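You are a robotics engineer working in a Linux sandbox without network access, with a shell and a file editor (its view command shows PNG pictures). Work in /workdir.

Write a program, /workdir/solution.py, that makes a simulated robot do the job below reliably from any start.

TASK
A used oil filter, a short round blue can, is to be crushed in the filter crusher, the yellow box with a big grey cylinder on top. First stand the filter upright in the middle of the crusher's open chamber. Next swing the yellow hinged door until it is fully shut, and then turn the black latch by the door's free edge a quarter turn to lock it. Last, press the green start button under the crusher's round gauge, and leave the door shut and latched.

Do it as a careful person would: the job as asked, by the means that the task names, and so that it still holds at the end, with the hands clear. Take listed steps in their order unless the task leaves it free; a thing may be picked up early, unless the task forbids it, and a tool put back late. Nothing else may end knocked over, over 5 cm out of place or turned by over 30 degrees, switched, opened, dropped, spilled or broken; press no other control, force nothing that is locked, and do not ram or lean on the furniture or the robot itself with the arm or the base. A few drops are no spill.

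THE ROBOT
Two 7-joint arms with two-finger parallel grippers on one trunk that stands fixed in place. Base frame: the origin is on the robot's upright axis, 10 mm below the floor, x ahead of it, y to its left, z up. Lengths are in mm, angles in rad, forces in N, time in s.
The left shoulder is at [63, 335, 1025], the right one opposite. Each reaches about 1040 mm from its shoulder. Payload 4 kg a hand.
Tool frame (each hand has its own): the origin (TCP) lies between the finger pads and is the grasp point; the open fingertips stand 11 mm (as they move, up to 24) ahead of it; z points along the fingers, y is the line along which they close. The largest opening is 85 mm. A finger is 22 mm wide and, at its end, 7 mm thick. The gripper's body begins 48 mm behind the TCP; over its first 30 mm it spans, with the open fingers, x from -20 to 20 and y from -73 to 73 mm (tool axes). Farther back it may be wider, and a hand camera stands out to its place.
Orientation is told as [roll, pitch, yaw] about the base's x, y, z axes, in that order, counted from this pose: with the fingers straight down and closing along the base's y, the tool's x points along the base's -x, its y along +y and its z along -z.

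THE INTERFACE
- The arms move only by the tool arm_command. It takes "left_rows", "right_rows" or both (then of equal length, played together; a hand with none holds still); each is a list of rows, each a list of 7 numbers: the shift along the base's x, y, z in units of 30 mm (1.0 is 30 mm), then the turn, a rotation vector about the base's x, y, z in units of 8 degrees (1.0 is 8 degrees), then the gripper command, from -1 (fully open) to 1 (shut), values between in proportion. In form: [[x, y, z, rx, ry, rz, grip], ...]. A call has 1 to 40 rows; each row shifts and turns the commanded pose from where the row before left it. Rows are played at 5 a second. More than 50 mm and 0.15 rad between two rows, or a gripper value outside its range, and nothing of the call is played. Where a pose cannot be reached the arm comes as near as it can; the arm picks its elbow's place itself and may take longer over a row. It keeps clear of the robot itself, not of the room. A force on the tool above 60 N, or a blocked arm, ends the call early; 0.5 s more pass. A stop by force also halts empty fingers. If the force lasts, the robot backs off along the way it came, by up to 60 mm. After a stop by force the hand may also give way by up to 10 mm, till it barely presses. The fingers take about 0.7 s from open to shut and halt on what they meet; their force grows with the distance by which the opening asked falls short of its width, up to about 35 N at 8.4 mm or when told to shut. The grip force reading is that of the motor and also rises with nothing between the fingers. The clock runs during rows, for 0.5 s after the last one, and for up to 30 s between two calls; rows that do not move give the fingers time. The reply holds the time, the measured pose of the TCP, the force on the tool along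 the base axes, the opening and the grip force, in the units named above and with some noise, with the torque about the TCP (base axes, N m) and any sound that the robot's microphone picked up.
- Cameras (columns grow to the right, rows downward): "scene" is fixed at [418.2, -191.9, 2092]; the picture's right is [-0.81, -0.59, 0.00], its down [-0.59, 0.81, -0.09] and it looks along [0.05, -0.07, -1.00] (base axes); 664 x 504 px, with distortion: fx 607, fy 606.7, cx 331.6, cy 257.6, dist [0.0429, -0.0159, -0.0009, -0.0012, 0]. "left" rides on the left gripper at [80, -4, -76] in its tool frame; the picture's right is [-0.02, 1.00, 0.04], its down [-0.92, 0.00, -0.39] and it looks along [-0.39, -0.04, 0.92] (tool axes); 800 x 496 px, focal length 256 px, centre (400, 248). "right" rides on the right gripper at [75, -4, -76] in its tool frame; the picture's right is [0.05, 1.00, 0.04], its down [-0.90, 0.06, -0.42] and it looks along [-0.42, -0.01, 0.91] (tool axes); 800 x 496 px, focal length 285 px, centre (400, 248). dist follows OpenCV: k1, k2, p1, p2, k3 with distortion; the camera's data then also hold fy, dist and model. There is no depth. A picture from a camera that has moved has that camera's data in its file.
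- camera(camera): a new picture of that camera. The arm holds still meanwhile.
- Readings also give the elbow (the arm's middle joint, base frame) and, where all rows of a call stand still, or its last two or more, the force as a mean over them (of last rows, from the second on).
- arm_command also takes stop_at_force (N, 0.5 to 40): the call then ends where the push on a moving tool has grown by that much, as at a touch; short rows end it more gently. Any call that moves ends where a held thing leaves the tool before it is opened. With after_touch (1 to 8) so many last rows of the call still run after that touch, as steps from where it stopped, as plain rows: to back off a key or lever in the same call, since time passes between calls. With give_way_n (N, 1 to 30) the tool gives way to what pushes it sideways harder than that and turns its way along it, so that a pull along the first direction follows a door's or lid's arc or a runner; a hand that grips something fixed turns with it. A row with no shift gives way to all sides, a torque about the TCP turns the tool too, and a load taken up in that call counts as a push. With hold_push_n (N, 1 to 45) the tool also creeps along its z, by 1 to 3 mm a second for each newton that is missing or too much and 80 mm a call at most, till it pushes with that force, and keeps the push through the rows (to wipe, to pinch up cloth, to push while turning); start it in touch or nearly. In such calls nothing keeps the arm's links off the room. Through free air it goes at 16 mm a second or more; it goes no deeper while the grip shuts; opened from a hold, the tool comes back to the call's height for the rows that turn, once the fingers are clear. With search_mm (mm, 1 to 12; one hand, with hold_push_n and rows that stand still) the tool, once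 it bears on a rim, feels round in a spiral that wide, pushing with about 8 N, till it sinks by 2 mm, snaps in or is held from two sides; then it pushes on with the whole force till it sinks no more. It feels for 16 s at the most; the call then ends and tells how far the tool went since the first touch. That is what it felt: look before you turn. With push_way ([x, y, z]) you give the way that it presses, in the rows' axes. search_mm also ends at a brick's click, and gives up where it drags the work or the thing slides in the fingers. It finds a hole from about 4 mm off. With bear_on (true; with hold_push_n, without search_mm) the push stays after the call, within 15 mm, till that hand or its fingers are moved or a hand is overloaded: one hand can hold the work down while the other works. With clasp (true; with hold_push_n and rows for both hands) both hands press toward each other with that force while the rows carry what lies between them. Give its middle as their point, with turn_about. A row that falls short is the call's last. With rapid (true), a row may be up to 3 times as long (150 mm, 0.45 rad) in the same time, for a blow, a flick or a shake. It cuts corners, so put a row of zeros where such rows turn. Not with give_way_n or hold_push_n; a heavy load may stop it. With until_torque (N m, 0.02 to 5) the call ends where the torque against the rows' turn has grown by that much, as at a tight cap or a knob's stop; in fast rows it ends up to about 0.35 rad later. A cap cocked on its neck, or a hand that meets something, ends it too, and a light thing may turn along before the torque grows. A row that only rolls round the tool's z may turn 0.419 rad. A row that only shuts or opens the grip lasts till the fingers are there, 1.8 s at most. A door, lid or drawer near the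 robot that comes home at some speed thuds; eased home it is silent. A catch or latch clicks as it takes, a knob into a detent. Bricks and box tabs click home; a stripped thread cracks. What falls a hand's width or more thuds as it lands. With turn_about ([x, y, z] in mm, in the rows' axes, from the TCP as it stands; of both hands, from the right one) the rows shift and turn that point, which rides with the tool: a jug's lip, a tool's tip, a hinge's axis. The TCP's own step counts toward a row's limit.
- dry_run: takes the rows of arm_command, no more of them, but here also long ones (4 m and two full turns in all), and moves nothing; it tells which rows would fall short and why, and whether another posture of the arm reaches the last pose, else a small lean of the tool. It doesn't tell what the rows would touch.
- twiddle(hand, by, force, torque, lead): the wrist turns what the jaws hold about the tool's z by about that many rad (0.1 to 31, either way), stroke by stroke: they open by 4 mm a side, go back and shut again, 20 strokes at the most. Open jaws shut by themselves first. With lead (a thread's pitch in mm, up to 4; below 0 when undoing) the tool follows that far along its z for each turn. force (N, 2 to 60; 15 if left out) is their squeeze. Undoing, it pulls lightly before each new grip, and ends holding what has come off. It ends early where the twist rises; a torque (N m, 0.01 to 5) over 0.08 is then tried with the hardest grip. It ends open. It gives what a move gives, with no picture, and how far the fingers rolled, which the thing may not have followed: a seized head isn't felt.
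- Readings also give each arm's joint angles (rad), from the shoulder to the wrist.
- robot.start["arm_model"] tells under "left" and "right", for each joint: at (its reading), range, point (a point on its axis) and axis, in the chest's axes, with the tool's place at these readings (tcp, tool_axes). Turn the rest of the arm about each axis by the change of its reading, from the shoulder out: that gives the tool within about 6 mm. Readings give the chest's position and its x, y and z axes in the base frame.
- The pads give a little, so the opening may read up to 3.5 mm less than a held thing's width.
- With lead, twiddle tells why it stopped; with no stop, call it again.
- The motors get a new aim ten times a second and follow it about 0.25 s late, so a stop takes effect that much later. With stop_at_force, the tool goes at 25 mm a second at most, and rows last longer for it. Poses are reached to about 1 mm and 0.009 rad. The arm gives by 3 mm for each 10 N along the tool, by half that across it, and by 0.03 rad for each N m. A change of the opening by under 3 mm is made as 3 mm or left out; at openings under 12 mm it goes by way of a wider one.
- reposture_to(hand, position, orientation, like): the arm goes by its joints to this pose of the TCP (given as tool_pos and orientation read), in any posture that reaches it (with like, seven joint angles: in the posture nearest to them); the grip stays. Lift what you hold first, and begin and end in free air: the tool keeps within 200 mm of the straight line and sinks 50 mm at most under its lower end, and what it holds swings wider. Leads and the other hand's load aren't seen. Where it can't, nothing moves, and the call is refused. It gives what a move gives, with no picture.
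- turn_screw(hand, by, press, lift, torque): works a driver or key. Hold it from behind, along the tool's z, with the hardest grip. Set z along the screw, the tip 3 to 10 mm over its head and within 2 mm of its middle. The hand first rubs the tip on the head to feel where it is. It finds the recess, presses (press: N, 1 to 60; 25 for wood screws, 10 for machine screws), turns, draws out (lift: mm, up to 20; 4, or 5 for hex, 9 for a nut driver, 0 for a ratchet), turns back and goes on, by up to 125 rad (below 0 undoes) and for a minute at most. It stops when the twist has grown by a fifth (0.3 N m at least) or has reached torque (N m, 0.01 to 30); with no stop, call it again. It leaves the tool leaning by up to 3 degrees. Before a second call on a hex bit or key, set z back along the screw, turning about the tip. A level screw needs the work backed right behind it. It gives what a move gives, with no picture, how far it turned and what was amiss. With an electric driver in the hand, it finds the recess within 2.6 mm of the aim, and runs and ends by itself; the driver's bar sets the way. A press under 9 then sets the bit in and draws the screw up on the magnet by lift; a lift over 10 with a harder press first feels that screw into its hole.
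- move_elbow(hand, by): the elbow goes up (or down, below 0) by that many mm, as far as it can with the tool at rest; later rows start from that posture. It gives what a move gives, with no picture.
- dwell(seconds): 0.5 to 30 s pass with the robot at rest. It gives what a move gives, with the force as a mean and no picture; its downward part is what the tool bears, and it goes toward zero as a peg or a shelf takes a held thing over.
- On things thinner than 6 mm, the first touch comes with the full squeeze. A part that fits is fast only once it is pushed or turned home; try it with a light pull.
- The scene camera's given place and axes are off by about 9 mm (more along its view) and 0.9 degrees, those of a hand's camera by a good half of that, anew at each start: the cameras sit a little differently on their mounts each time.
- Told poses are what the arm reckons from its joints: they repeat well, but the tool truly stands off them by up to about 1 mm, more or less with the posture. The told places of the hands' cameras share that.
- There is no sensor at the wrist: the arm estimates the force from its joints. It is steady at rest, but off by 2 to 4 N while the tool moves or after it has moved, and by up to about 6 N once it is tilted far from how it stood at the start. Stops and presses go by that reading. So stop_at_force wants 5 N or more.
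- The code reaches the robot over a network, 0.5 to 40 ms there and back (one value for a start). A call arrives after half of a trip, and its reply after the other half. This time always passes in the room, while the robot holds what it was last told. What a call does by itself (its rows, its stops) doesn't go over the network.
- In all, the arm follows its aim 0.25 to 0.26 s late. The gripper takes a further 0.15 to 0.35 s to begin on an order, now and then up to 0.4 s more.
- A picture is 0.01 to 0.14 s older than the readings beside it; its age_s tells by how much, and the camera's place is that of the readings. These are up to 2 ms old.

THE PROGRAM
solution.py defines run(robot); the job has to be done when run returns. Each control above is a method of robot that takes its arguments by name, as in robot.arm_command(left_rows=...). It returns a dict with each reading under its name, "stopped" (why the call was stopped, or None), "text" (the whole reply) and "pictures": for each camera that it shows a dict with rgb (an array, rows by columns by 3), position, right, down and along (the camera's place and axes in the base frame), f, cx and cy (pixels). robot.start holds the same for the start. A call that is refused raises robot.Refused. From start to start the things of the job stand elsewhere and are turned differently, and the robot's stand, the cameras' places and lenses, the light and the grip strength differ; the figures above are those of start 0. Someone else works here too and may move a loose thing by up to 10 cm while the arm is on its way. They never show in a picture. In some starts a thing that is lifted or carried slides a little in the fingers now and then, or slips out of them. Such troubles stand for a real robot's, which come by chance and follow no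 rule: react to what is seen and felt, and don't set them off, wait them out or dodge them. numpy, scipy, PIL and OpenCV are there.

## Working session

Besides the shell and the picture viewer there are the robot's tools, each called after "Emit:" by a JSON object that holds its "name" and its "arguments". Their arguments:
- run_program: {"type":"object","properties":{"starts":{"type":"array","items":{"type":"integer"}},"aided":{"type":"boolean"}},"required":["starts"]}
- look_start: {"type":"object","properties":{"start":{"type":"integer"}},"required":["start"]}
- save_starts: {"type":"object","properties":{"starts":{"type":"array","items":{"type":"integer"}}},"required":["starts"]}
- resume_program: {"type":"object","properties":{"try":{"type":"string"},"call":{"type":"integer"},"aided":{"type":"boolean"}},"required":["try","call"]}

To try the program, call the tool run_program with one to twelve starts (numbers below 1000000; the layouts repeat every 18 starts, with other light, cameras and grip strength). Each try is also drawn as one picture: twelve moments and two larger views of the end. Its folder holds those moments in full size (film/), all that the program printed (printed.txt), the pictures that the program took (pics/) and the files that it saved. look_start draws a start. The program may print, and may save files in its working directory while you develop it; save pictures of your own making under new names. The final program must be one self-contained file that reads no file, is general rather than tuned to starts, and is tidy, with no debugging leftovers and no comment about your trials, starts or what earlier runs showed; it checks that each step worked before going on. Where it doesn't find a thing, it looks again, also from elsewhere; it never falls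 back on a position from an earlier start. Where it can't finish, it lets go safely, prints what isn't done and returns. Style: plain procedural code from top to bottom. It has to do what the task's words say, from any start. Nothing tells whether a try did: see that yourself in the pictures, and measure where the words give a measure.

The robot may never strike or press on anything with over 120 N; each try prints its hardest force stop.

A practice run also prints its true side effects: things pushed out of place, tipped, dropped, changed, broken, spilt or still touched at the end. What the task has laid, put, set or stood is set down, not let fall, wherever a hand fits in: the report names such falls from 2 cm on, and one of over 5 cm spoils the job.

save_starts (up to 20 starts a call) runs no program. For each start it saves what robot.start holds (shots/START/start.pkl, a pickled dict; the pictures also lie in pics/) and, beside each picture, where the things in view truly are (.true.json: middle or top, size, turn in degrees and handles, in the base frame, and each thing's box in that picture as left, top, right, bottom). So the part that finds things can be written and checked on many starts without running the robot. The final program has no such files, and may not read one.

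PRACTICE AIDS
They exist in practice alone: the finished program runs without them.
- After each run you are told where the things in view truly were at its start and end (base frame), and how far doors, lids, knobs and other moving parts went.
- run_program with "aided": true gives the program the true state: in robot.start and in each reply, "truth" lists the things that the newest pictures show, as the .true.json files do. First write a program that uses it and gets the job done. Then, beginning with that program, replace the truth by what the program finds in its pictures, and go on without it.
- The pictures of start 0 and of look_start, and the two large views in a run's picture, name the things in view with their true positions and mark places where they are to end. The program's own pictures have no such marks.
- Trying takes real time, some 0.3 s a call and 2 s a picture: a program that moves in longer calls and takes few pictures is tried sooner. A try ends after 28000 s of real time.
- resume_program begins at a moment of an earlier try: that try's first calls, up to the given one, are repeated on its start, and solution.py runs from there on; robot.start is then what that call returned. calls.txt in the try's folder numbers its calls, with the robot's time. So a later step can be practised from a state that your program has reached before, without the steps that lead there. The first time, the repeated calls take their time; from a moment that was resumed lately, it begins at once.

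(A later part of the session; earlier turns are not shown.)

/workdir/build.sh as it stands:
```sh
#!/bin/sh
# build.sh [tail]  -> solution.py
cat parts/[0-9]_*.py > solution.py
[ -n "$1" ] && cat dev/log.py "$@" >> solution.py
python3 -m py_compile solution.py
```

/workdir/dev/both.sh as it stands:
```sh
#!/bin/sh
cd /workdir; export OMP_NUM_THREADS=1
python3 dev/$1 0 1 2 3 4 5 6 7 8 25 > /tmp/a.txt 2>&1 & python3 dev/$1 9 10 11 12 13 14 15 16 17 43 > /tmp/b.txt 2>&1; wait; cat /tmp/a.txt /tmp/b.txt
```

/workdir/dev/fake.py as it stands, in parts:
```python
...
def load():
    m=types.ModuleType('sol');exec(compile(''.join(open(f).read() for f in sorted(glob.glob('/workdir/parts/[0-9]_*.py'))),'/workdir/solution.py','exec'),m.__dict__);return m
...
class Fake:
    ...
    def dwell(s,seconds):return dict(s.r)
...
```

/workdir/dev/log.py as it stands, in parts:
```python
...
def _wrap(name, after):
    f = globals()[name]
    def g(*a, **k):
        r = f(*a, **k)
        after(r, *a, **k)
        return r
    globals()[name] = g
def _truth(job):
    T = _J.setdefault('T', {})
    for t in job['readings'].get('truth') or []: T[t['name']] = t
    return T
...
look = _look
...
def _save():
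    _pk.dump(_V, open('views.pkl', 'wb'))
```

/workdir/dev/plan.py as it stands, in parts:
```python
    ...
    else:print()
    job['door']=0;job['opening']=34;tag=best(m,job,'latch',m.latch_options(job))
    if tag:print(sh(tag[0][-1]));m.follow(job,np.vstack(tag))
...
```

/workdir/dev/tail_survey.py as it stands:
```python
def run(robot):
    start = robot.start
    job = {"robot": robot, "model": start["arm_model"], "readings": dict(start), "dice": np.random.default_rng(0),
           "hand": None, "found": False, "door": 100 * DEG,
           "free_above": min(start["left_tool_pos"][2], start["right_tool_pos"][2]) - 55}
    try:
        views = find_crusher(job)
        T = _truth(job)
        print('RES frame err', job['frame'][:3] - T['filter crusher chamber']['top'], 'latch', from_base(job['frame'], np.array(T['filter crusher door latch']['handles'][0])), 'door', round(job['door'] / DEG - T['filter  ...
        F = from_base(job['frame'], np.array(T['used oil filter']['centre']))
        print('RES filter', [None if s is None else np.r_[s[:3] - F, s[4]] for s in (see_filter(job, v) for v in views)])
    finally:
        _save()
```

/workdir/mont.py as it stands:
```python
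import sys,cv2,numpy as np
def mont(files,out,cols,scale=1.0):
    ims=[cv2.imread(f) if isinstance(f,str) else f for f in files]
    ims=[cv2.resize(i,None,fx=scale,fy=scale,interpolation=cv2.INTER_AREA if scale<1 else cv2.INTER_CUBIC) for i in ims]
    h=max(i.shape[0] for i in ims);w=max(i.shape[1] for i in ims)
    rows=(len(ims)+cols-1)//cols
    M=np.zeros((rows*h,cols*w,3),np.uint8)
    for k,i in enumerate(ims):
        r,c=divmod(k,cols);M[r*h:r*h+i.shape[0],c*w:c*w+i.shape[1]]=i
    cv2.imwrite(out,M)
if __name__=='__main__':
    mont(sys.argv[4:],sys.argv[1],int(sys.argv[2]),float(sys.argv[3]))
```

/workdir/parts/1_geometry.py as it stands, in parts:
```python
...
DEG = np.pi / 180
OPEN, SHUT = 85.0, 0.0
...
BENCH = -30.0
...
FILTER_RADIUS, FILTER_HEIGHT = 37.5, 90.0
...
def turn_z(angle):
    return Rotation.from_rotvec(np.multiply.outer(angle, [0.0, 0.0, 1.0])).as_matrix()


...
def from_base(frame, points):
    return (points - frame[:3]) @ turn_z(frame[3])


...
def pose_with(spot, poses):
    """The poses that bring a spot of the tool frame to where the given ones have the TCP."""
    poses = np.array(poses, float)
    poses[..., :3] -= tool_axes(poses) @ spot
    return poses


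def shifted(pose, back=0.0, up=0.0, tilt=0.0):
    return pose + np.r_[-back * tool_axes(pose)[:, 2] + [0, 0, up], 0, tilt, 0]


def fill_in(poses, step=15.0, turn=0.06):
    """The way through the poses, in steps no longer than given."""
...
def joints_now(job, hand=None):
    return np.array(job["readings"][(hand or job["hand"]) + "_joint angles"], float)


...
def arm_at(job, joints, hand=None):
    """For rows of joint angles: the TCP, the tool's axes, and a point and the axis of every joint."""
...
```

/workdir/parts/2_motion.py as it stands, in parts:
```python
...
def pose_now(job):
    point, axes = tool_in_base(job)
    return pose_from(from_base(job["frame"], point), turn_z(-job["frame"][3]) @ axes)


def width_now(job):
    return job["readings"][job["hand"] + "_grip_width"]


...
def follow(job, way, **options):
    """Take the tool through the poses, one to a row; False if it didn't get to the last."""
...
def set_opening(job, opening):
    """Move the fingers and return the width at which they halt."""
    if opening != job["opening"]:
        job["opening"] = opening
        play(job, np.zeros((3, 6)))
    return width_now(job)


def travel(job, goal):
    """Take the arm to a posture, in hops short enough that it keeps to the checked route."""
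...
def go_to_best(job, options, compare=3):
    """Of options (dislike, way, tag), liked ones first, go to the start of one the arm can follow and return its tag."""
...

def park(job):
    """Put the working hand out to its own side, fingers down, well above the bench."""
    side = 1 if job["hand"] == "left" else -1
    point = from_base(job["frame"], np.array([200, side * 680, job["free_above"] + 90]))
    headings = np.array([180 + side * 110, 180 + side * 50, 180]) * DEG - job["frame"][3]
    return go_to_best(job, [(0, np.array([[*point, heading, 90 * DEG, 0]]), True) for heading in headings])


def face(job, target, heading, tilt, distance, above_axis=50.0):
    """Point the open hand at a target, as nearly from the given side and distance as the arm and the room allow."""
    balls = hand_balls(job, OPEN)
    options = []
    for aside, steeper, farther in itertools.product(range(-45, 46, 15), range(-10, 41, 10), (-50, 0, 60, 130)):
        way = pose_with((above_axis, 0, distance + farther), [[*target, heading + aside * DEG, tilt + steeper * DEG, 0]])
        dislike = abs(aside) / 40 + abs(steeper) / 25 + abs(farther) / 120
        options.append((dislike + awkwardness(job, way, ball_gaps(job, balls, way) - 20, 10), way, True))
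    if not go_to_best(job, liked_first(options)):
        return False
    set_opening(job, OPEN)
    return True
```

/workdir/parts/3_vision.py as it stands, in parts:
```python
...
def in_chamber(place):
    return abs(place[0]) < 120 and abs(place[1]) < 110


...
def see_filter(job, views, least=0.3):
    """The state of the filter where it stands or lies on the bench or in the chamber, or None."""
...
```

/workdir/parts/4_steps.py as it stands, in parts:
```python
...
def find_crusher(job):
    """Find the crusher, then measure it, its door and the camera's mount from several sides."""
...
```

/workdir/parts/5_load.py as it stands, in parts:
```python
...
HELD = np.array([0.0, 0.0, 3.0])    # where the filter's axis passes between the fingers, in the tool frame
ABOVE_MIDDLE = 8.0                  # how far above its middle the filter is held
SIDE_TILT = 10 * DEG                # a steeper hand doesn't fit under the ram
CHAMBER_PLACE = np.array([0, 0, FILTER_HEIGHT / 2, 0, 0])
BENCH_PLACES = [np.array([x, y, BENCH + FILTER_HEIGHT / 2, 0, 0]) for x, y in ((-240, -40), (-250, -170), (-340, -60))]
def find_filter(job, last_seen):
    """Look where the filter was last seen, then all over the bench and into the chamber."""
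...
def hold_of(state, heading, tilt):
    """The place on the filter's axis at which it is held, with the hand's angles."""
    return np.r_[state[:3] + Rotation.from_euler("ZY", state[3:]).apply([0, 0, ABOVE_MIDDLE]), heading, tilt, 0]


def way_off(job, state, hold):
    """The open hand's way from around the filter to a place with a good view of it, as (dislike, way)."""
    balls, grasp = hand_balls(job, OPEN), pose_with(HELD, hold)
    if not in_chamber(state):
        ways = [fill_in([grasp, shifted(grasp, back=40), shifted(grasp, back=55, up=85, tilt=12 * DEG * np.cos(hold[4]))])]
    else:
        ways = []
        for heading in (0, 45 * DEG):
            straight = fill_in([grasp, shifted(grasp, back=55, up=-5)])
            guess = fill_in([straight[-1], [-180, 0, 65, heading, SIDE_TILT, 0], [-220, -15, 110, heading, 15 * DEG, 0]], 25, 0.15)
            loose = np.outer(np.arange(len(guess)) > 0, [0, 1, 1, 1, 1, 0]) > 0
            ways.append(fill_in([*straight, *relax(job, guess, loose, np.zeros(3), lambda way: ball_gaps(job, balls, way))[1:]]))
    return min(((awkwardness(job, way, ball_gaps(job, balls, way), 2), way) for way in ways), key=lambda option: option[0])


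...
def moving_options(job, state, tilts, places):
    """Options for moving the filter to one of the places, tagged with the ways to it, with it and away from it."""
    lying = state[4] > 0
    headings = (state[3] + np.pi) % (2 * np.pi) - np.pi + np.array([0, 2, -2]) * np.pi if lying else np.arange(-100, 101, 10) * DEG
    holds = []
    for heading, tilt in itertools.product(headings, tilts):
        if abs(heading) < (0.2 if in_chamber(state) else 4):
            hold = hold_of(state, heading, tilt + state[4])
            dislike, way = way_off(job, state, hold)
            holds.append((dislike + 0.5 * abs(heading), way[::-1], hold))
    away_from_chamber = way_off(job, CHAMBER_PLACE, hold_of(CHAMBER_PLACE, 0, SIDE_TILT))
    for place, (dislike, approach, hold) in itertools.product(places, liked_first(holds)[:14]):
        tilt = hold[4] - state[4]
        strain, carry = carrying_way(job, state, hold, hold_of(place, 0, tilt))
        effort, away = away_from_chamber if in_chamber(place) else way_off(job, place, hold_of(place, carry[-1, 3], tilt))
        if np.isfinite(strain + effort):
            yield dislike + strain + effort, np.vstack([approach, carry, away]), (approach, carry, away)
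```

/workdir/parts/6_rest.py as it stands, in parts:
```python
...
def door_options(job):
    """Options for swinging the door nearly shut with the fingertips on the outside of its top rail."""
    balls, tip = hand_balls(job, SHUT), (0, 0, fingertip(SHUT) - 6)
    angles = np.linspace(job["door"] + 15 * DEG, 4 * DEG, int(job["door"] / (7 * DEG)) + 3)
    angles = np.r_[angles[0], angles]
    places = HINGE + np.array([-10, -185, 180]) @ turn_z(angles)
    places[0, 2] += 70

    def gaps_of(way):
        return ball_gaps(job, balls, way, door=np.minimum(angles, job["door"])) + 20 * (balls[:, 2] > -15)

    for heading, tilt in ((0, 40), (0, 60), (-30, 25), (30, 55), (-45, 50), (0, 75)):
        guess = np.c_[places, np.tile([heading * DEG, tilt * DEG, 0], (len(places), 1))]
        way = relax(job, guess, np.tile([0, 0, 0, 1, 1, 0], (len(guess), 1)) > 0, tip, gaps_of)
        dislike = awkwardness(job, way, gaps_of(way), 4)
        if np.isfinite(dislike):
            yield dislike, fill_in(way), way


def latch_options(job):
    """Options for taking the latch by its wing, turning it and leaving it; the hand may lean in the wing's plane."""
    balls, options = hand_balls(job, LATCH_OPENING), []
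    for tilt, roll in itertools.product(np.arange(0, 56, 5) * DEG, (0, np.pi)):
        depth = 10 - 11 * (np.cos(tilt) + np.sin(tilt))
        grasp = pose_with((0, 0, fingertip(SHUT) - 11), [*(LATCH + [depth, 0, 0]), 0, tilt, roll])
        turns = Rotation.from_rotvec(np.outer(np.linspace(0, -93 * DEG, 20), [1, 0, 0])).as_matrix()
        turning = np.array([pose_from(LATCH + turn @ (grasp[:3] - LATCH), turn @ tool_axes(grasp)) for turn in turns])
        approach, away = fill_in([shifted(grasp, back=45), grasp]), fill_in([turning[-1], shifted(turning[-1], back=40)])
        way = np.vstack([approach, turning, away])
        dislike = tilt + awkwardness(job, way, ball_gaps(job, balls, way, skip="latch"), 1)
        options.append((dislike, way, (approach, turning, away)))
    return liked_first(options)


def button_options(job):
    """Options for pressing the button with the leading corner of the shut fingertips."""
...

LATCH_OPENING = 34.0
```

```bash
cd /workdir && python3 - <<'E'
import pickle
s=pickle.load(open('shots/0/start.pkl','rb'));print(s['arm_model']['left'])
p='parts/2_motion.py';s=open(p).read()
a=s.index("def park(job):");b=s.index("def face(")
s=s[:a]+'''def park(job):
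    """Swing the working arm, as it is, round its upright first joint out to its own side."""
    joints = joints_now(job)
    tcp, _, points, axes = (values[0] for values in arm_at(job, joints))
    x, y, _ = turn_z(job["frame"][3]) @ (tcp - points[0])
    joints[0] += axes[0, 2] * ((75 if job["hand"] == "left" else -75) * DEG - np.arctan2(y, x))
    if not travel(job, joints):
        raise RuntimeError("the idle arm could not be moved out of the way")


'''+s[b:]
open(p,'w').write(s)
p='parts/6_rest.py';s=open(p).read()
s=s.replace("np.arange(0, 56, 5) * DEG, (0, np.pi)","np.r_[0:36:5, 38:48:2] * DEG, (0, np.pi)").replace("depth = 10 - 11","depth = 7 - 11").replace("LATCH_OPENING = 34.0","LATCH_OPENING = 24.0")
open(p,'w').write(s)
E
sed -i "s/job\['opening'\]=34/job['opening']=24/" dev/plan.py; dev/both.sh plan.py
```

```text
{'at': [0.5606, 0.13631, -0.05725, 1.16553, 0.0082, 1.83975, 2.52636], 'range': [[-3.05433, 3.05433], [-2.19911, 2.19911], [-3.05433, 3.05433], [0.03491, 2.53073], [-3.05433, 3.05433], [-2.04204, 2.04204], [-3.05433, 3.05433]], 'point': [[60.0, 330.0, -128.4], [62.9, 334.5, 0.0], [90.5, 324.8, 208.4], [111.0, 304.4, 416.9], [271.4, 183.2, 472.4], [354.6, 124.1, 500.6], [354.6, 124.0, 333.1]], 'axis': [[0.0, 0.0, -1.0], [0.5317, 0.8469, 0.0], [0.115, -0.0722, 0.9907], [0.5789, 0.8154, -0.0078], [0.7872, -0.5564, 0.2659], [0.5771, 0.8167, 0.0002], [0.0003, 0.0, -1.0]], 'slides': [False, False, False, False, False, False, False], 'tcp': [354.6, 124.0, 191.1], 'tool_axes': [[-1.0, -0.0001, -0.0003], [-0.0001, 1.0, 0.0], [0.0003, 0.0, -1.0]]}
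0 [-182.6 -289. ]
   load 1.3s [0.3]  [-186 -289   24    0   10    0] max [-3  2 68  0 10  0] min [-196 -289   39    0   10    0] [-220  -15  110    0   15    0] reach [322, 359, 425]
   door 1.6s [] FAIL 
   latch 0.3s [0.2]  [-180 -127  186    0    0    0]
   button 0.2s [0.3]  [-168 -154   38    0   15    0]
1 [-311.  -116.4]
   load 2.9s [0.6, 0.6, 0.7]  [-314 -115   24  -20   10    0] max [-3  0 68  0 10  0] min [-314 -115   39  -20    9    0] [-220  -15  110    0   15    0] reach [300, 316, 380]
   door 1.8s [0.7, 0.7, 0.6]  [-315  212  256  -29   21    0] [-320   39  187  -39   21    0] [-177  -64  187  -35   23    0]
   latch 1.2s [0.6, 1.0, 0.6]  [-180 -127  186    0    0    0]
   button 0.2s [0.3]  [-168 -154   38    0   15    0]
2 [-342.9 -115.4]
   load 3.7s [0.7, 0.7, 0.8]  [-345 -114   24  -30   10    0] max [-3  1 68  0 10  0] min [-345 -114   39  -30    7    0] [-220  -15  110    0   15    0] reach [344, 349, 389]
   door 2.3s [0.7, 0.6, 0.6]  [-299  216  266   26   60    0] [-318   47  198    1   81    0] [-171  -73  197   -5   68    0]
   latch 1.0s [0.7, 0.9, 0.6]  [-180 -127  186    0    0    0]
   button 0.2s [0.3]  [-168 -154   38    0   15    0]
3 [-379.9   19.8]
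   load 3.8s [1.3, 1.4, 1.5]  [-383   20   24  -10   10    0] max [-3 20 68  0 10  0] min [-383    0   39  -10    7    0] [-220  -15  110    0   15    0] reach [316, 318, 338]
   door 1.6s [0.9, 0.7, 0.9]  [-322  199  256  -35   21    0] [-321   43  186  -44   21    0] [-176  -62  186  -43   21    0]
   latch 0.9s [0.5, 1.0, 0.5]  [-182 -127  189    0   15    0]
   button 0.2s [0.3]  [-168 -154   42    0   25    0]
4 [-354.1 -118.8]
   load 3.1s [0.7, 0.7, 0.8]  [-357 -117   24  -30   10    0] max [-3  1 68  0 10  0] min [-357 -117   39  -30    8    0] [-220  -15  110    0   15    0] reach [329, 330, 369]
   door 2.0s [0.7, 0.6, 0.8]  [-304  209  266   16   63    0] [-317   43  198  -19   80    0] [-170  -72  197  -17   71    0]
   latch 1.2s [0.7, 0.9, 0.7]  [-180 -127  186    0    0    0]
   button 0.2s [0.3]  [-168 -154   38    0   15    0]
5 [-362.2   85.7]
   load 4.5s [0.6, 0.7, 0.6]  [-365   86   24    0   10    0] max [-3 86 68  0 10  0] min [-365    0   39    0    6    0] [-220  -15  110    0   15    0] reach [372, 386, 402]
   door 2.6s [0.6, 0.6, 0.6]  [-298  216  265   29   58    0] [-319   48  198    1   81    0] [-171  -73  197   -5   68    0]
   latch 1.1s [0.7, 0.9, 0.6]  [-180 -127  186    0    0    0]
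   button 0.2s [0.3]  [-168 -154   38    0   15    0]
6 [-365.6  -80.7]
   load 3.8s [0.9, 0.9, 1.1]  [-368  -79   24  -30   10    0] max [-3  0 68  0 10  0] min [-368  -79   39  -30    7    0] [-220  -15  110    0   15    0] reach [329, 328, 323]
   door 1.5s [0.9, 0.8, 1.1]  [-325  193  257  -36   21    0] [-320   38  187  -40   24    0] [-177  -64  188  -37   25    0]
   latch 0.9s [0.5, 1.0, 0.5]  [-182 -127  190    0   20    0]
   button 0.2s [0.3]  [-169 -155   42  -10   25    0]
7 [-287.8   19.5]
   load 5.5s [2.0, 2.1, 2.1]  [-289   17   24   70   10    0] max [-3 20 70 70 10  0] min [-289    0   39    0    4    0] [-220  -25  120  -22   38    0] reach [324, 270, 266]
   door 1.3s [0.5, 0.9, 0.4]  [-322  196  257  -47   23    0] [-319   40  187  -45   23    0] [-176  -62  187  -44   23    0]
   latch 1.0s [0.6, 0.8]  [-181 -127  195    0   42    0]
   button 0.9s [0.7, 0.8, 0.6]  [-167 -163   38   30   15    0]
8 [-381.9  183.2]
   load 6.4s [0.7, 1.4, None, None, 0.7]  [-385  183   24    0   10    0] max [ -3 227  68   1  10   0] min [-427    0   39    0    8    0] [-220  -15  110    0   15    0] reach [458, 362, 405]
   door 1.7s [0.7, 0.6, 2.3]  [-320  205  254  -26   14    0] [-319   35  185  -37   15    0] [-178  -64  185  -34   17    0]
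   latch 1.1s [0.5, 1.0, 0.5]  [-180 -127  186    0    0    0]
   button 0.2s [0.3]  [-168 -154   38    0   15    0]
25 [-287.1   20.3]
   load 5.4s [2.0, 2.1, 2.1]  [-288   18   24   70   10    0] max [-3 20 69 70 10  0] min [-288    0   39    0    6    0] [-220  -24  120  -22   39    0] reach [323, 271, 265]
   door 1.6s [0.9, 0.9, 0.5]  [-322  196  257  -46   23    0] [-319   40  187  -46   23    0] [-176  -62  187  -44   24    0]
   latch 0.9s [0.5, 0.8]  [-181 -127  195    0   42    0]
   button 0.8s [0.8, 0.6, 0.8]  [-167 -163   38   30   15    0]
9 [-330.3 -216.8]
   load 2.2s [0.7, 0.5]  [-333 -215   24  -40   10    0] max [-3  1 68  0 10  0] min [-333 -215   39  -40    9    0] [-220  -15  110    0   15    0] reach [308, 313, 361]
   door 1.6s [0.7, 0.7, 0.9]  [-323  197  256  -34   21    0] [-321   41  187  -41   23    0] [-177  -64  187  -38   24    0]
   latch 1.1s [0.6, 1.0, 0.6]  [-181 -127  187    0    5    0]
   button 0.2s [0.3]  [-168 -154   38    0   15    0]
10 [-285.4  -61.4]
   load 1.1s [0.5]  [-288  -61   24    0   10    0] max [-3  0 68  0 10  0] min [-288  -61   39    0    8    0] [-220  -15  110    0   15    0] reach [296, 331, 423]
   door 1.6s [0.7, 0.5, 1.5]  [-327  190  255  -32   17    0] [-320   37  186  -38   20    0] [-178  -64  187  -35   22    0]
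   latch 1.0s [0.6, 0.7, 0.6]  [-180 -127  186    0    0    0]
   button 0.2s [0.3]  [-168 -154   38    0   15    0]
11 [-288.3 -168.2]
   load 3.6s [0.7, 0.7, 0.8]  [-291 -167   24  -30   10    0] max [-3  1 68  0 10  0] min [-291 -167   39  -30    7    0] [-220  -15  110    0   15    0] reach [318, 327, 357]
   door 1.6s [0.6, 0.7, 1.0]  [-324  195  256  -34   19    0] [-320   40  187  -40   22    0] [-177  -64  187  -37   23    0]
   latch 0.8s [0.6, 1.0, 0.5]  [-182 -127  188    0   10    0]
   button 0.2s [0.3]  [-168 -155   38  -10   15    0]
12 [-221.6 -242.4]
   load 1.9s [0.6, 0.4]  [-224 -243   24   20   10    0] max [-3  0 68 20 10  0] min [-224 -243   39    0   10    0] [-220  -15  110    0   15    0] reach [323, 344, 411]
   door 1.5s [0.5, 0.6, 1.3]  [-329  183  256  -31   19    0] [-318   33  187  -37   22    0] [-178  -65  187  -34   23    0]
   latch 1.1s [0.5, 1.0, 0.5]  [-180 -127  186    0    0    0]
   button 0.2s [0.3]  [-168 -154   38    0   15    0]
13 [-336.9 -238.5]
   load 1.4s [0.4]  [-339 -240   24   40   10    0] max [-3  0 68 40 11  0] min [-339 -240   39    0   10    0] [-220  -15  110    0   15    0] reach [299, 278, 304]
   door 1.9s [1.6, 0.9, 1.3]  [-313  215  257  -35   23    0] [-320   40  187  -43   23    0] [-177  -63  187  -39   23    0]
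   latch 0.4s [0.5]  [-182 -127  190    0   20    0]
   button 0.2s [0.3]  [-169 -155   42  -10   25    0]
14 [-192.4   14.8]
   load 1.1s [0.5]  [-195   15   24    0   10    0] max [-3 15 68  0 10  0] min [-195    0   39    0    7    0] [-220  -15  110    0   15    0] reach [370, 402, 380]
   door 2.0s [0.6, 0.6, 0.7]  [-310  220  257  -29   22    0] [-326   54  187  -43   24    0] [-177  -64  188  -38   25    0]
   latch 1.1s [0.6, 0.8, 0.5]  [-180 -127  186    0    0    0]
   button 0.2s [0.3]  [-168 -154   38    0   15    0]
15 [-291.8 -213.9]
   load 4.1s [0.8, 1.2, 1.1]  [-294 -212   24  -40   10    0] max [-3  0 68  0 10  0] min [-294 -212   39  -40    7    0] [-220  -15  110    0   15    0] reach [312, 318, 330]
   door 1.6s [0.7, 0.7, 0.7]  [-328  184  257  -41   22    0] [-317   34  187  -41   22    0] [-177  -63  187  -40   22    0]
   latch 1.0s [0.6, 0.7, 0.5]  [-182 -127  190    0   20    0]
   button 0.2s [0.3]  [-168 -154   42    0   25    0]
16 [-193.1  -61.4]
   load 1.4s [0.5]  [-196  -61   24    0   10    0] max [-3  0 68  0 10  0] min [-196  -61   39    0    6    0] [-220  -15  110    0   15    0] reach [341, 376, 393]
   door 2.0s [0.5, 0.6, 0.7]  [-303  211  266   21   60    0] [-318   45  198  -14   78    0] [-171  -72  196  -12   66    0]
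   latch 1.2s [0.7, 0.9, 0.6]  [-180 -127  186    0    0    0]
   button 0.2s [0.3]  [-168 -154   38    0   15    0]
17 [-275.4 -128.5]
   load 2.9s [0.6, 0.6, 0.7]  [-278 -128   24  -20   10    0] max [-3  0 68  0 10  0] min [-278 -128   39  -20    9    0] [-220  -15  110    0   15    0] reach [307, 321, 367]
   door 1.9s [0.8, 0.6, 0.8]  [-308  202  266   17   63    0] [-311   29  198  -20   79    0] [-169  -72  197  -17   72    0]
   latch 1.1s [0.7, 0.8, 0.7]  [-181 -127  187    0    5    0]
   button 0.2s [0.3]  [-168 -154   38    0   15    0]
43 [-287.1   20.3]
   load 3.4s [2.0, 2.1, 2.1]  [-288   18   24   70   10    0] max [-3 20 68 70 11  0] min [-288    0   39    0   10    0] [-220  -24  120  -22   39    0] reach [323, 275, 265]
   door 1.4s [0.5, 0.9, 0.4]  [-322  196  257  -46   23    0] [-319   40  187  -46   23    0] [-176  -62  187  -44   24    0]
   latch 1.0s [0.6, 0.8]  [-181 -127  195    0   42    0]
   button 1.0s [0.7, 0.8, 0.6]  [-167 -163   38   30   15    0]
```

```bash
cd /workdir && python3 - <<'E'
p='parts/5_load.py';s=open(p).read()
s=s.replace("def way_off(job, state, hold):","def way_off(job, hold):").replace("    if not in_chamber(state):\n        ways = [fill","    if not in_chamber(hold):\n        ways = [fill")
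s=s.replace("way_off(job, state, hold)","way_off(job, hold)").replace("way_off(job, CHAMBER_PLACE, hold_of","way_off(job, hold_of").replace("way_off(job, place, hold_of","way_off(job, hold_of")
s=s.replace("(approach, carry, away)\n","(approach, carry)\n").replace("tagged with the ways to it, with it and away from it","tagged with the way to it and the way with it")
s+='''

def holding(job):
    return 2 * FILTER_RADIUS - 13 < width_now(job) < 2 * FILTER_RADIUS + 6


def take_filter(job, state, approach):
    """Go to the filter, checking that it is still there, and grip it; how far it stood off, or None."""
    set_opening(job, OPEN)
    for stretch in (approach[:-3], approach[-3:]):
        seen = see_filter(job, [look(job)], 0.4)
        if seen is None or seen[4] != state[4] or np.linalg.norm(hold_of(seen, 0, 0) - hold_of(state, 0, 0)) > 8:
            return None
        offset = hold_of(seen, 0, 0) - hold_of(state, 0, 0)
        if not follow(job, stretch + offset, stop_at_force=15):
            return None
    set_opening(job, SHUT)
    return offset if holding(job) else None


def carry_filter(job, carry):
    """Carry the filter along the way; where it has shifted in the fingers, stop short of the chamber."""
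    gate = np.argmax(carry[:, 0] > -175) if in_chamber(carry[-1]) else len(carry)
    look(job)
    if not follow(job, carry[:gate]):
        return
    look(job)
    follow(job, carry[gate:], stop_at_force=15)


def leave_filter(job):
    """Lower the filter, if it is held, till it stands; then let go and draw the hand away."""
    hold = pose_with(-HELD, pose_now(job))
    if holding(job):
        down = hold.copy()
        down[2] = (0 if in_chamber(hold) else BENCH) + FILTER_HEIGHT / 2 + ABOVE_MIDDLE - 6
        follow(job, pose_with(HELD, fill_in([hold, down], 1.5)), stop_at_force=6)
        hold = pose_with(-HELD, pose_now(job))
    set_opening(job, OPEN)
    follow(job, way_off(job, hold)[1])


def load_filter(job, views):
    state = see_filter(job, views)
    last_seen = state
    for _ in range(10):
        last_seen = state = find_filter(job, last_seen) if state is None else state
        if state[4] == 0 and np.hypot(*state[:2]) < 8:
            return
        ways = (go_to_best(job, moving_options(job, state, [SIDE_TILT], [CHAMBER_PLACE]))
                or go_to_best(job, moving_options(job, state, np.array([10, 35, 60, 85]) * DEG, BENCH_PLACES)))
        if ways is None:
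            raise RuntimeError("the filter is out of the arm's reach")
        approach, carry = ways
        offset = take_filter(job, state, approach)
        if offset is not None:
            carry_filter(job, carry + np.outer(np.linspace(1, 0, len(carry)), offset))
        if np.linalg.norm((pose_now(job) - approach[0])[:3]) > 20 or holding(job):
            leave_filter(job)
        state = see_filter(job, [look(job)], 0.5)
    raise RuntimeError("the filter would not stay in the middle of the chamber")
'''
open(p,'w').write(s)
p='parts/6_rest.py';s=open(p).read()
s=s.replace("20 * (balls[:, 2] > -15)","20 * (balls[:, 2] > -15) + 3").replace("[-10, -185, 180]","[-11, -185, 182]")
open(p,'w').write(s)
E
cat >> dev/log.py <<'E'
_D = np.array([1, 1, 1, DEG, DEG, DEG])
def _state(job):
    T = _truth(job); h = job['hand']; R = job['readings']
    s = 't %.1f %s w %.1f F %s M %s' % (R['clock'], pose_now(job) / _D, width_now(job), np.array(R[h + '_ft_force']) @ turn_z(job['frame'][3]), np.array(R[h + '_ft_torque']) @ turn_z(job['frame'][3]))
    if 'used oil filter' in T: s += ' | filter %s' % from_base(job['frame'], np.array(T['used oil filter']['centre']))
    for k, n in (('door', 'filter crusher door'), ('latch', 'filter crusher door latch'), ('btn', 'filter crusher start button'), ('ndl', 'oil filter crusher gauge needle'), ('ram', 'crusher ram')):
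        if n in T: s += ' %s %.1f' % (k, T[n]['now'])
    return s
_wrap('play', lambda r, job, rows, **k: print('  play', len(rows), {a: b for a, b in k.items() if 'rows' not in a}, r, _state(job)))
_wrap('look', lambda r, job: print('     ', _state(job).partition('|')[2]))
_wrap('see_filter', lambda r, job, *a: print('  seen', r))
_wrap('fit_filter', lambda r, job, v, p, s, f: print('     fit %.2f' % r[0], r[1]) if r[0] > .3 and len(f) != 3 else None)
def _newjob(robot):
    start = robot.start
    return {"robot": robot, "model": start["arm_model"], "readings": dict(start), "dice": np.random.default_rng(0),
           "hand": None, "found": False, "door": 100 * DEG,
           "free_above": min(start["left_tool_pos"][2], start["right_tool_pos"][2]) - 55}
E
cat > dev/tail_exp.py <<'E'
def run(robot):
    job = _newjob(robot)
    try:
        load_filter(job, find_crusher(job))
        print('DOOR'); set_opening(job, SHUT)
        way = fill_in(go_to_best(job, door_options(job)), 12)
        for part in np.array_split(way, 4):
            follow(job, part); look(job)
        p = way[-1]
        for k in (6, 9, 12, 15, 18):
            follow(job, np.array([p + [k, 0, 0, 0, 0, 0]]), stop_at_force=30); look(job)
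        follow(job, fill_in([pose_now(job), shifted(p, back=50)])); look(job)
        job['door'] = 0
        print('LATCH'); set_opening(job, LATCH_OPENING)
        approach, turning, away = go_to_best(job, latch_options(job))
        look(job)
        follow(job, approach, stop_at_force=12); set_opening(job, SHUT)
        for part in np.array_split(turning, 3):
            follow(job, part)
        set_opening(job, LATCH_OPENING); follow(job, away); look(job)
        print('BUTTON'); set_opening(job, SHUT)
        way = go_to_best(job, button_options(job))
        follow(job, way); p = way[-1]
        for k in (8, 11, 14, 17, 20, 23):
            follow(job, np.array([p + [k, 0, 0, 0, 0, 0]]), stop_at_force=30); look(job)
        follow(job, way[::-1]); set_opening(job, OPEN)
        for k in range(4):
            look(job); robot.dwell(seconds=2)
    finally:
        _save()
E
./build.sh dev/tail_exp.py
```

```text
(no output)
```

Emit:
{"name": "run_program", "arguments": {"starts": [1], "aided": true}}

```text
start 1: the program crashed; ended at 147 s after 83 calls; force stops 3, the hardest at 74 N; side effects: none; picture: runs/009_start1/film.png
truly, at the start (base frame, mm): used oil filter middle [577.0, -226.0, 897.0], turned -66.0 degrees; filter crusher chamber top [890.0, -115.0, 902.0], turned -91.0 degrees; filter crusher door middle [638.0, 16.0, 994.0], turned to 102.4 degrees (shut 0.0, open 110.0); filter crusher door latch middle [732.0, -239.0, 1093.0], turned to 90.0 degrees (shut 0.0, open 90.0); filter crusher start button middle [760.0, -267.0, 942.0], slid to -0.0 (shut 0.0, open 5.0); filter dome middle [577.0, -226.0, 936.0], slid to 0.0 (shut 0.0, open 38.0)
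truly, at the end (base frame, mm): used oil filter middle [891.0, -116.0, 927.0], turned -46.0 degrees; filter crusher chamber top [890.0, -115.0, 902.0], turned -91.0 degrees; filter crusher door middle [694.0, -101.0, 994.0], turned to 33.0 degrees (shut 0.0, open 110.0); filter crusher door latch middle [732.0, -239.0, 1093.0], turned to 90.0 degrees (shut 0.0, open 90.0); filter crusher start button middle [760.0, -267.0, 942.0], slid to -0.0 (shut 0.0, open 5.0); screenwash jug middle [584.0, 381.0, 942.0], turned 141.0 degrees; crusher ram middle [890.0, -115.0, 1083.0], slid to 0.1 (shut 0.0, open 85.0)
truly, parts that move: filter crusher door turns from 0 (shut) to 110 (open) degrees: 102.4 at the start, 33 to 102.4 on the way, 33 at the end; filter crusher door latch turns from 0 (shut) to 90 (open) degrees: 90 at the start, 90 to 90 on the way, 90 at the end; filter crusher start button slides from 0 (shut) to 5 (open) mm: -0 at the start, -0 to -0 on the way, -0 at the end; filter dome slides from 0 (shut) to 38 (open) mm: 0 at the start, 0 to 0 on the way, 0 at the end; oil filter crusher gauge needle turns from 0 (shut) to 270 (open) degrees: -0 at the start, -0 to -0 on the way, -0 at the end; crusher ram slides from 0 (shut) to 85 (open) mm: 0.1 at the start, 0.1 to 0.1 on the way, 0.1 at the end
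ar: 1, the hardest at 74 N']
  !! 122.5 ['stops so far: 1, the hardest at 74 N']
  !! 124.5 ['stops so far: 1, the hardest at 74 N']
  !! 126.5 ['stops so far: 1, the hardest at 74 N']
  !! 128.9 ['stops so far: 1, the hardest at 74 N']
  !! 130.2 ['stops so far: 2, the hardest at 74 N', 'stopped (right hand): the force on the tool passed its limit at 70 N (the readings are from after the stop); the commanded pose is now the measured one']
  travel False [-0.1 -0.4  0.  -0.2  0.3  0.3  0.2]
  !! 131.5 ['stops so far: 3, the hardest at 74 N', 'stopped (right hand): the force on the tool passed its limit at 66 N (the readings are from after the stop); the commanded pose is now the measured one']
  travel False [ 0.  -0.4  0.1 -0.2  0.2  0.4  0.2]
  !! 134.3 ['stops so far: 3, the hardest at 74 N']
  !! 136.6 ['stops so far: 3, the hardest at 74 N']
  !! 137.7 ['stops so far: 3, the hardest at 74 N']
  look 12 t 137.7 [-362.2 -250.6  186.9   -0.1   59.9    0. ] q [ 1.  -0.   1.1  1.9 -0.1  0.8  0.1]
       filter [-0.8  1.3 25.7] door 33.0 latch 90.0 btn -0.0 ndl -0.0 ram 0.1
  seen None
  !! 139.7 ['stops so far: 3, the hardest at 74 N']
  !! 140.8 ['stops so far: 3, the hardest at 74 N']
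  look 13 t 140.8 [-396.5  -18.3  203.2   30.3   70.     0.3] q [ 1.1  0.2  0.8  1.6 -0.2  1.1  0.3]
       filter [-0.8  1.3 25.7] door 33.0 latch 90.0 btn -0.0 ndl -0.0 ram 0.1
  seen None
  !! 142.8 ['stops so far: 3, the hardest at 74 N']
  !! 144.5 ['stops so far: 3, the hardest at 74 N']
  !! 146.1 ['stops so far: 3, the hardest at 74 N']
  !! 147.2 ['stops so far: 3, the hardest at 74 N']
  look 14 t 147.2 [-362.3  240.1  239.6    0.4   60.2    0.4] q [ 1.3  0.7  0.9  0.8 -0.2  1.4 -0.7]
       filter [-0.8  1.3 25.7] door 33.0 latch 90.0 btn -0.0 ndl -0.0 ram 0.1
  seen None
Traceback (most recent call last):
  File "solution.py", line 1011, in run
    load_filter(job, find_crusher(job))
    ~~~~~~~~~~~^^^^^^^^^^^^^^^^^^^^^^^^
  File "solution.py", line 891, in load_filter
    last_seen = state = find_filter(job, last_seen) if state is None else state
                        ~~~~~~~~~~~^^^^^^^^^^^^^^^^
  File "solution.py", line 784, in find_filter
    raise RuntimeError("the filter is nowhere to be seen")
RuntimeError: the filter is nowhere to be seen
```

```bash
cd /workdir && grep -v "\['stops so far: ., the hardest at .. N'\]" runs/009_start1/printed.txt | cut -c1-260 | head -70; python3 mont.py /tmp/m.png 2 0.9 $(ls runs/009_start1/pics/*_right.png | sed -n 6,13p)
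```

```text
  look 0 t 24.9 [-423.9  -49.9  332.3   -0.1   35.1   -0.2] q [-0.5 -0.5 -0.9  1.8  0.4  1.  -1. ]
       filter [-250.3   -0.5   -5.7] door 102.4 latch 90.0 btn -0.0 ndl -0.0
  look 1 t 30.8 [-335.7 -105.2  239.3   15.1   35.1    0. ] q [-1.4  0.3 -1.9  2.   1.1  0.4 -0.9]
       filter [-312.3 -116.3   -4.9] door 102.4 latch 90.0 btn -0.0 ndl -0.0 ram 0.1
  look 2 t 41.6 [-291.8  -21.4  133.7   -9.9   15.     0.3] q [-1.7 -0.7 -2.1  2.1 -1.  -0.5  0.1]
       filter [-312.4 -114.5   -5. ] door 102.4 latch 90.0 btn -0.0 ndl -0.0 ram 0.1
  look 3 t 49.9 [-257.9 -123.5  116.1   29.8   10.    -0.1] q [-0.9  0.9 -1.   2.3  0.4 -0.8  0.5]
       filter [-312.4 -115.7   -8.1] door 102.4 latch 90.0 btn -0.0 ndl -0.0 ram 0.1
     fit 0.95 [-311.3 -116.1   15.     0.     0. ]
     fit 0.45 [-320.4 -115.    45.     0.     0. ]
     fit 0.96 [-312.4 -116.5   15.     0.     0. ]
     fit 0.33 [-313.6 -112.2   45.     0.     0. ]
     fit 0.34 [-254.8  610.9   15.     0.     0. ]
     fit 0.31 [-265.1  555.4   45.     0.     0. ]
     fit 0.52 [-312.4 -115.9   15.     0.     0. ]
     fit 0.35 [-318.6 -124.5   45.     0.     0. ]
  seen [-312.4 -116.5   15.     0.     0. ]
  look 4 t 64.5 [-365.6  -97.1  118.1  -19.7   21.8    0. ] q [ 0.6  0.4 -0.3  2.3 -1.4 -1.2  0.5]
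       filter [-312.6 -115.    -4.3] door 102.4 latch 90.0 btn -0.0 ndl -0.0 ram 0.1
     fit 0.97 [-311.  -117.1   15.     0.     0. ]
  seen [-311.  -117.1   15.     0.     0. ]
  play 7 {'stop_at_force': 15} True t 69.1 [-350.3 -102.    29.8  -20.     9.9   -0.2] w 85.2 F [-0.4  1.5 -1.1] M [-0.3  0.1 -0. ] | filter [-312.6 -115.    -4.3] door 102.4 latch 90.0 btn -0.0 ndl -0.0 ram 0.1
  look 5 t 70.2 [-350.7 -102.9   30.8  -20.     9.9   -0.1] q [ 0.7  0.9 -0.2  2.3 -1.2 -1.5 -0. ]
       filter [-312.6 -115.    -4.3] door 102.4 latch 90.0 btn -0.0 ndl -0.0 ram 0.1
     fit 0.96 [-310.3 -117.    15.     0.     0. ]
  seen [-310.3 -117.    15.     0.     0. ]
  play 3 {'stop_at_force': 15} True t 72.8 [-313.4 -116.1   23.4  -20.2    9.9   -0.1] w 85.2 F [-0.4  3.2 -0.9] M [-0.4  0.2 -0.2] | filter [-312.6 -115.    -4.3] door 102.4 latch 90.0 btn -0.0 ndl -0.0 ram 0.1
  play 3 {} True t 74.5 [-313.6 -116.    23.4  -20.1   10.    -0.1] w 74.4 F [-0.4  3.4 -0.8] M [-0.4  0.2 -0.2] | filter [-312.6 -115.    -4.3] door 102.4 latch 90.0 btn -0.0 ndl -0.0 ram 0.1
  look 6 t 75.7 [-313.6 -116.    23.4  -20.2   10.    -0.1] q [ 0.6  0.9 -0.1  2.3 -1.1 -1.5  0. ]
       filter [-312.6 -115.    -4.3] door 102.4 latch 90.0 btn -0.0 ndl -0.0 ram 0.1
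  play 16 {} True t 79.4 [-175.4   -0.1   65.4   -7.6   10.    -0.2] w 74.4 F [ 0.3  1.4 -3.1] M [-0.1  0.1 -0.2] | filter [-174.9    0.8   37.7] door 102.4 latch 90.0 btn -0.0 ndl -0.0 ram 0.1
  look 7 t 80.5 [-175.5   -0.5   65.7   -7.6    9.9   -0.2] q [ 0.6  0.8 -0.1  1.9 -0.9 -1.2  0.4]
       filter [-174.9    0.8   38.7] door 102.4 latch 90.0 btn -0.0 ndl -0.0 ram 0.1
  play 15 {'stop_at_force': 15} True t 88.0 [-2.3 -0.3 61.3 -0.1  9.7 -0. ] w 74.4 F [ 0.2  1.2 -4. ] M [-0.2  0.1 -0. ] | filter [-1.8  1.3 33.7] door 102.4 latch 90.0 btn -0.0 ndl -0.0 ram 0.1
  !! 90.8 ["stopped in row 11 (right hand): the force on the tool changed by as much as was asked; the commanded pose now lies on the row's line, as far along as the tool g"]
  play 11 {'stop_at_force': 6} False t 90.8 [-1.4 -0.6 53.4 -0.2  9.9 -0.1] w 74.4 F [ 1.4  1.2 -1. ] M [-0.2  0.2 -0.1] | filter [-0.8  1.3 25.7] door 102.4 latch 90.0 btn -0.0 ndl -0.0 ram 0.1
  play 3 {} True t 92.5 [-1.4 -0.6 53.4 -0.2  9.9 -0.1] w 85.2 F [ 1.4  1.3 -1. ] M [-0.2  0.  -0.1] | filter [-0.8  1.3 25.7] door 102.4 latch 90.0 btn -0.0 ndl -0.0 ram 0.1
  play 21 {} True t 97.3 [-220.   -15.5  108.9    0.    14.8   -0. ] w 85.2 F [-0.4  1.7 -0.6] M [-0.2  0.2  0.1] | filter [-0.8  1.3 25.7] door 102.4 latch 90.0 btn -0.0 ndl -0.0 ram 0.1
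  look 8 t 98.5 [-220.3  -15.3  109.9    0.    14.8   -0.1] q [ 0.5  0.6 -0.1  2.1 -0.8 -1.   0.4]
       filter [-0.8  1.3 25.7] door 102.4 latch 90.0 btn -0.0 ndl -0.0 ram 0.1
     fit 0.80 [41.4  2.2 15.   0.   0. ]
     fit 0.35 [ 6.5  2.4 45.   0.   0. ]
  seen None
  look 9 t 106.8 [-437.3 -116.3  167.4   -0.2   50.    -0.1] q [-0.2 -0.2 -0.6  2.1  0.4  0.5 -0.7]
       filter [-0.8  1.3 25.7] door 102.4 latch 90.0 btn -0.0 ndl -0.0 ram 0.1
  seen None
  look 10 t 109.2 [-414.2 -100.   178.4    0.2   54.9    0.2] q [-0.2 -0.1 -0.6  2.   0.4  0.7 -0.7]
       filter [-0.8  1.3 25.7] door 102.4 latch 90.0 btn -0.0 ndl -0.0 ram 0.1
  seen None
  look 11 t 114.3 [-443.7  190.4  177.8    4.8   55.2   -0.2] q [ 0.8  0.4 -0.5  1.5  0.8  1.1 -1.4]
       filter [-0.8  1.3 25.7] door 102.4 latch 90.0 btn -0.0 ndl -0.0 ram 0.1
  seen None
  !! 118.4 ['stops so far: 1, the hardest at 74 N', 'stopped (right hand): the force on the tool passed its limit at 74 N (the readings are from after the stop); the commanded pose is now the measured one']
  travel False [ 0.3 -0.3  0.1 -0.2 -0.8 -0.2  0.5]
  !! 130.2 ['stops so far: 2, the hardest at 74 N', 'stopped (right hand): the force on the tool passed its limit at 70 N (the readings are from after the stop); the commanded pose is now the measured one']
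  travel False [-0.1 -0.4  0.  -0.2  0.3  0.3  0.2]
  !! 131.5 ['stops so far: 3, the hardest at 74 N', 'stopped (right hand): the force on the tool passed its limit at 66 N (the readings are from after the stop); the commanded pose is now the measured one']
  travel False [ 0.  -0.4  0.1 -0.2  0.2  0.4  0.2]
  look 12 t 137.7 [-362.2 -250.6  186.9   -0.1   59.9    0. ] q [ 1.  -0.   1.1  1.9 -0.1  0.8  0.1]
       filter [-0.8  1.3 25.7] door 33.0 latch 90.0 btn -0.0 ndl -0.0 ram 0.1
  seen None
  look 13 t 140.8 [-396.5  -18.3  203.2   30.3   70.     0.3] q [ 1.1  0.2  0.8  1.6 -0.2  1.1  0.3]
       filter [-0.8  1.3 25.7] door 33.0 latch 90.0 btn -0.0 ndl -0.0 ram 0.1
  seen None
  look 14 t 147.2 [-362.3  240.1  239.6    0.4   60.2    0.4] q [ 1.3  0.7  0.9  0.8 -0.2  1.4 -0.7]
       filter [-0.8  1.3 25.7] door 33.0 latch 90.0 btn -0.0 ndl -0.0 ram 0.1
  seen None
Traceback (most recent call last):
```

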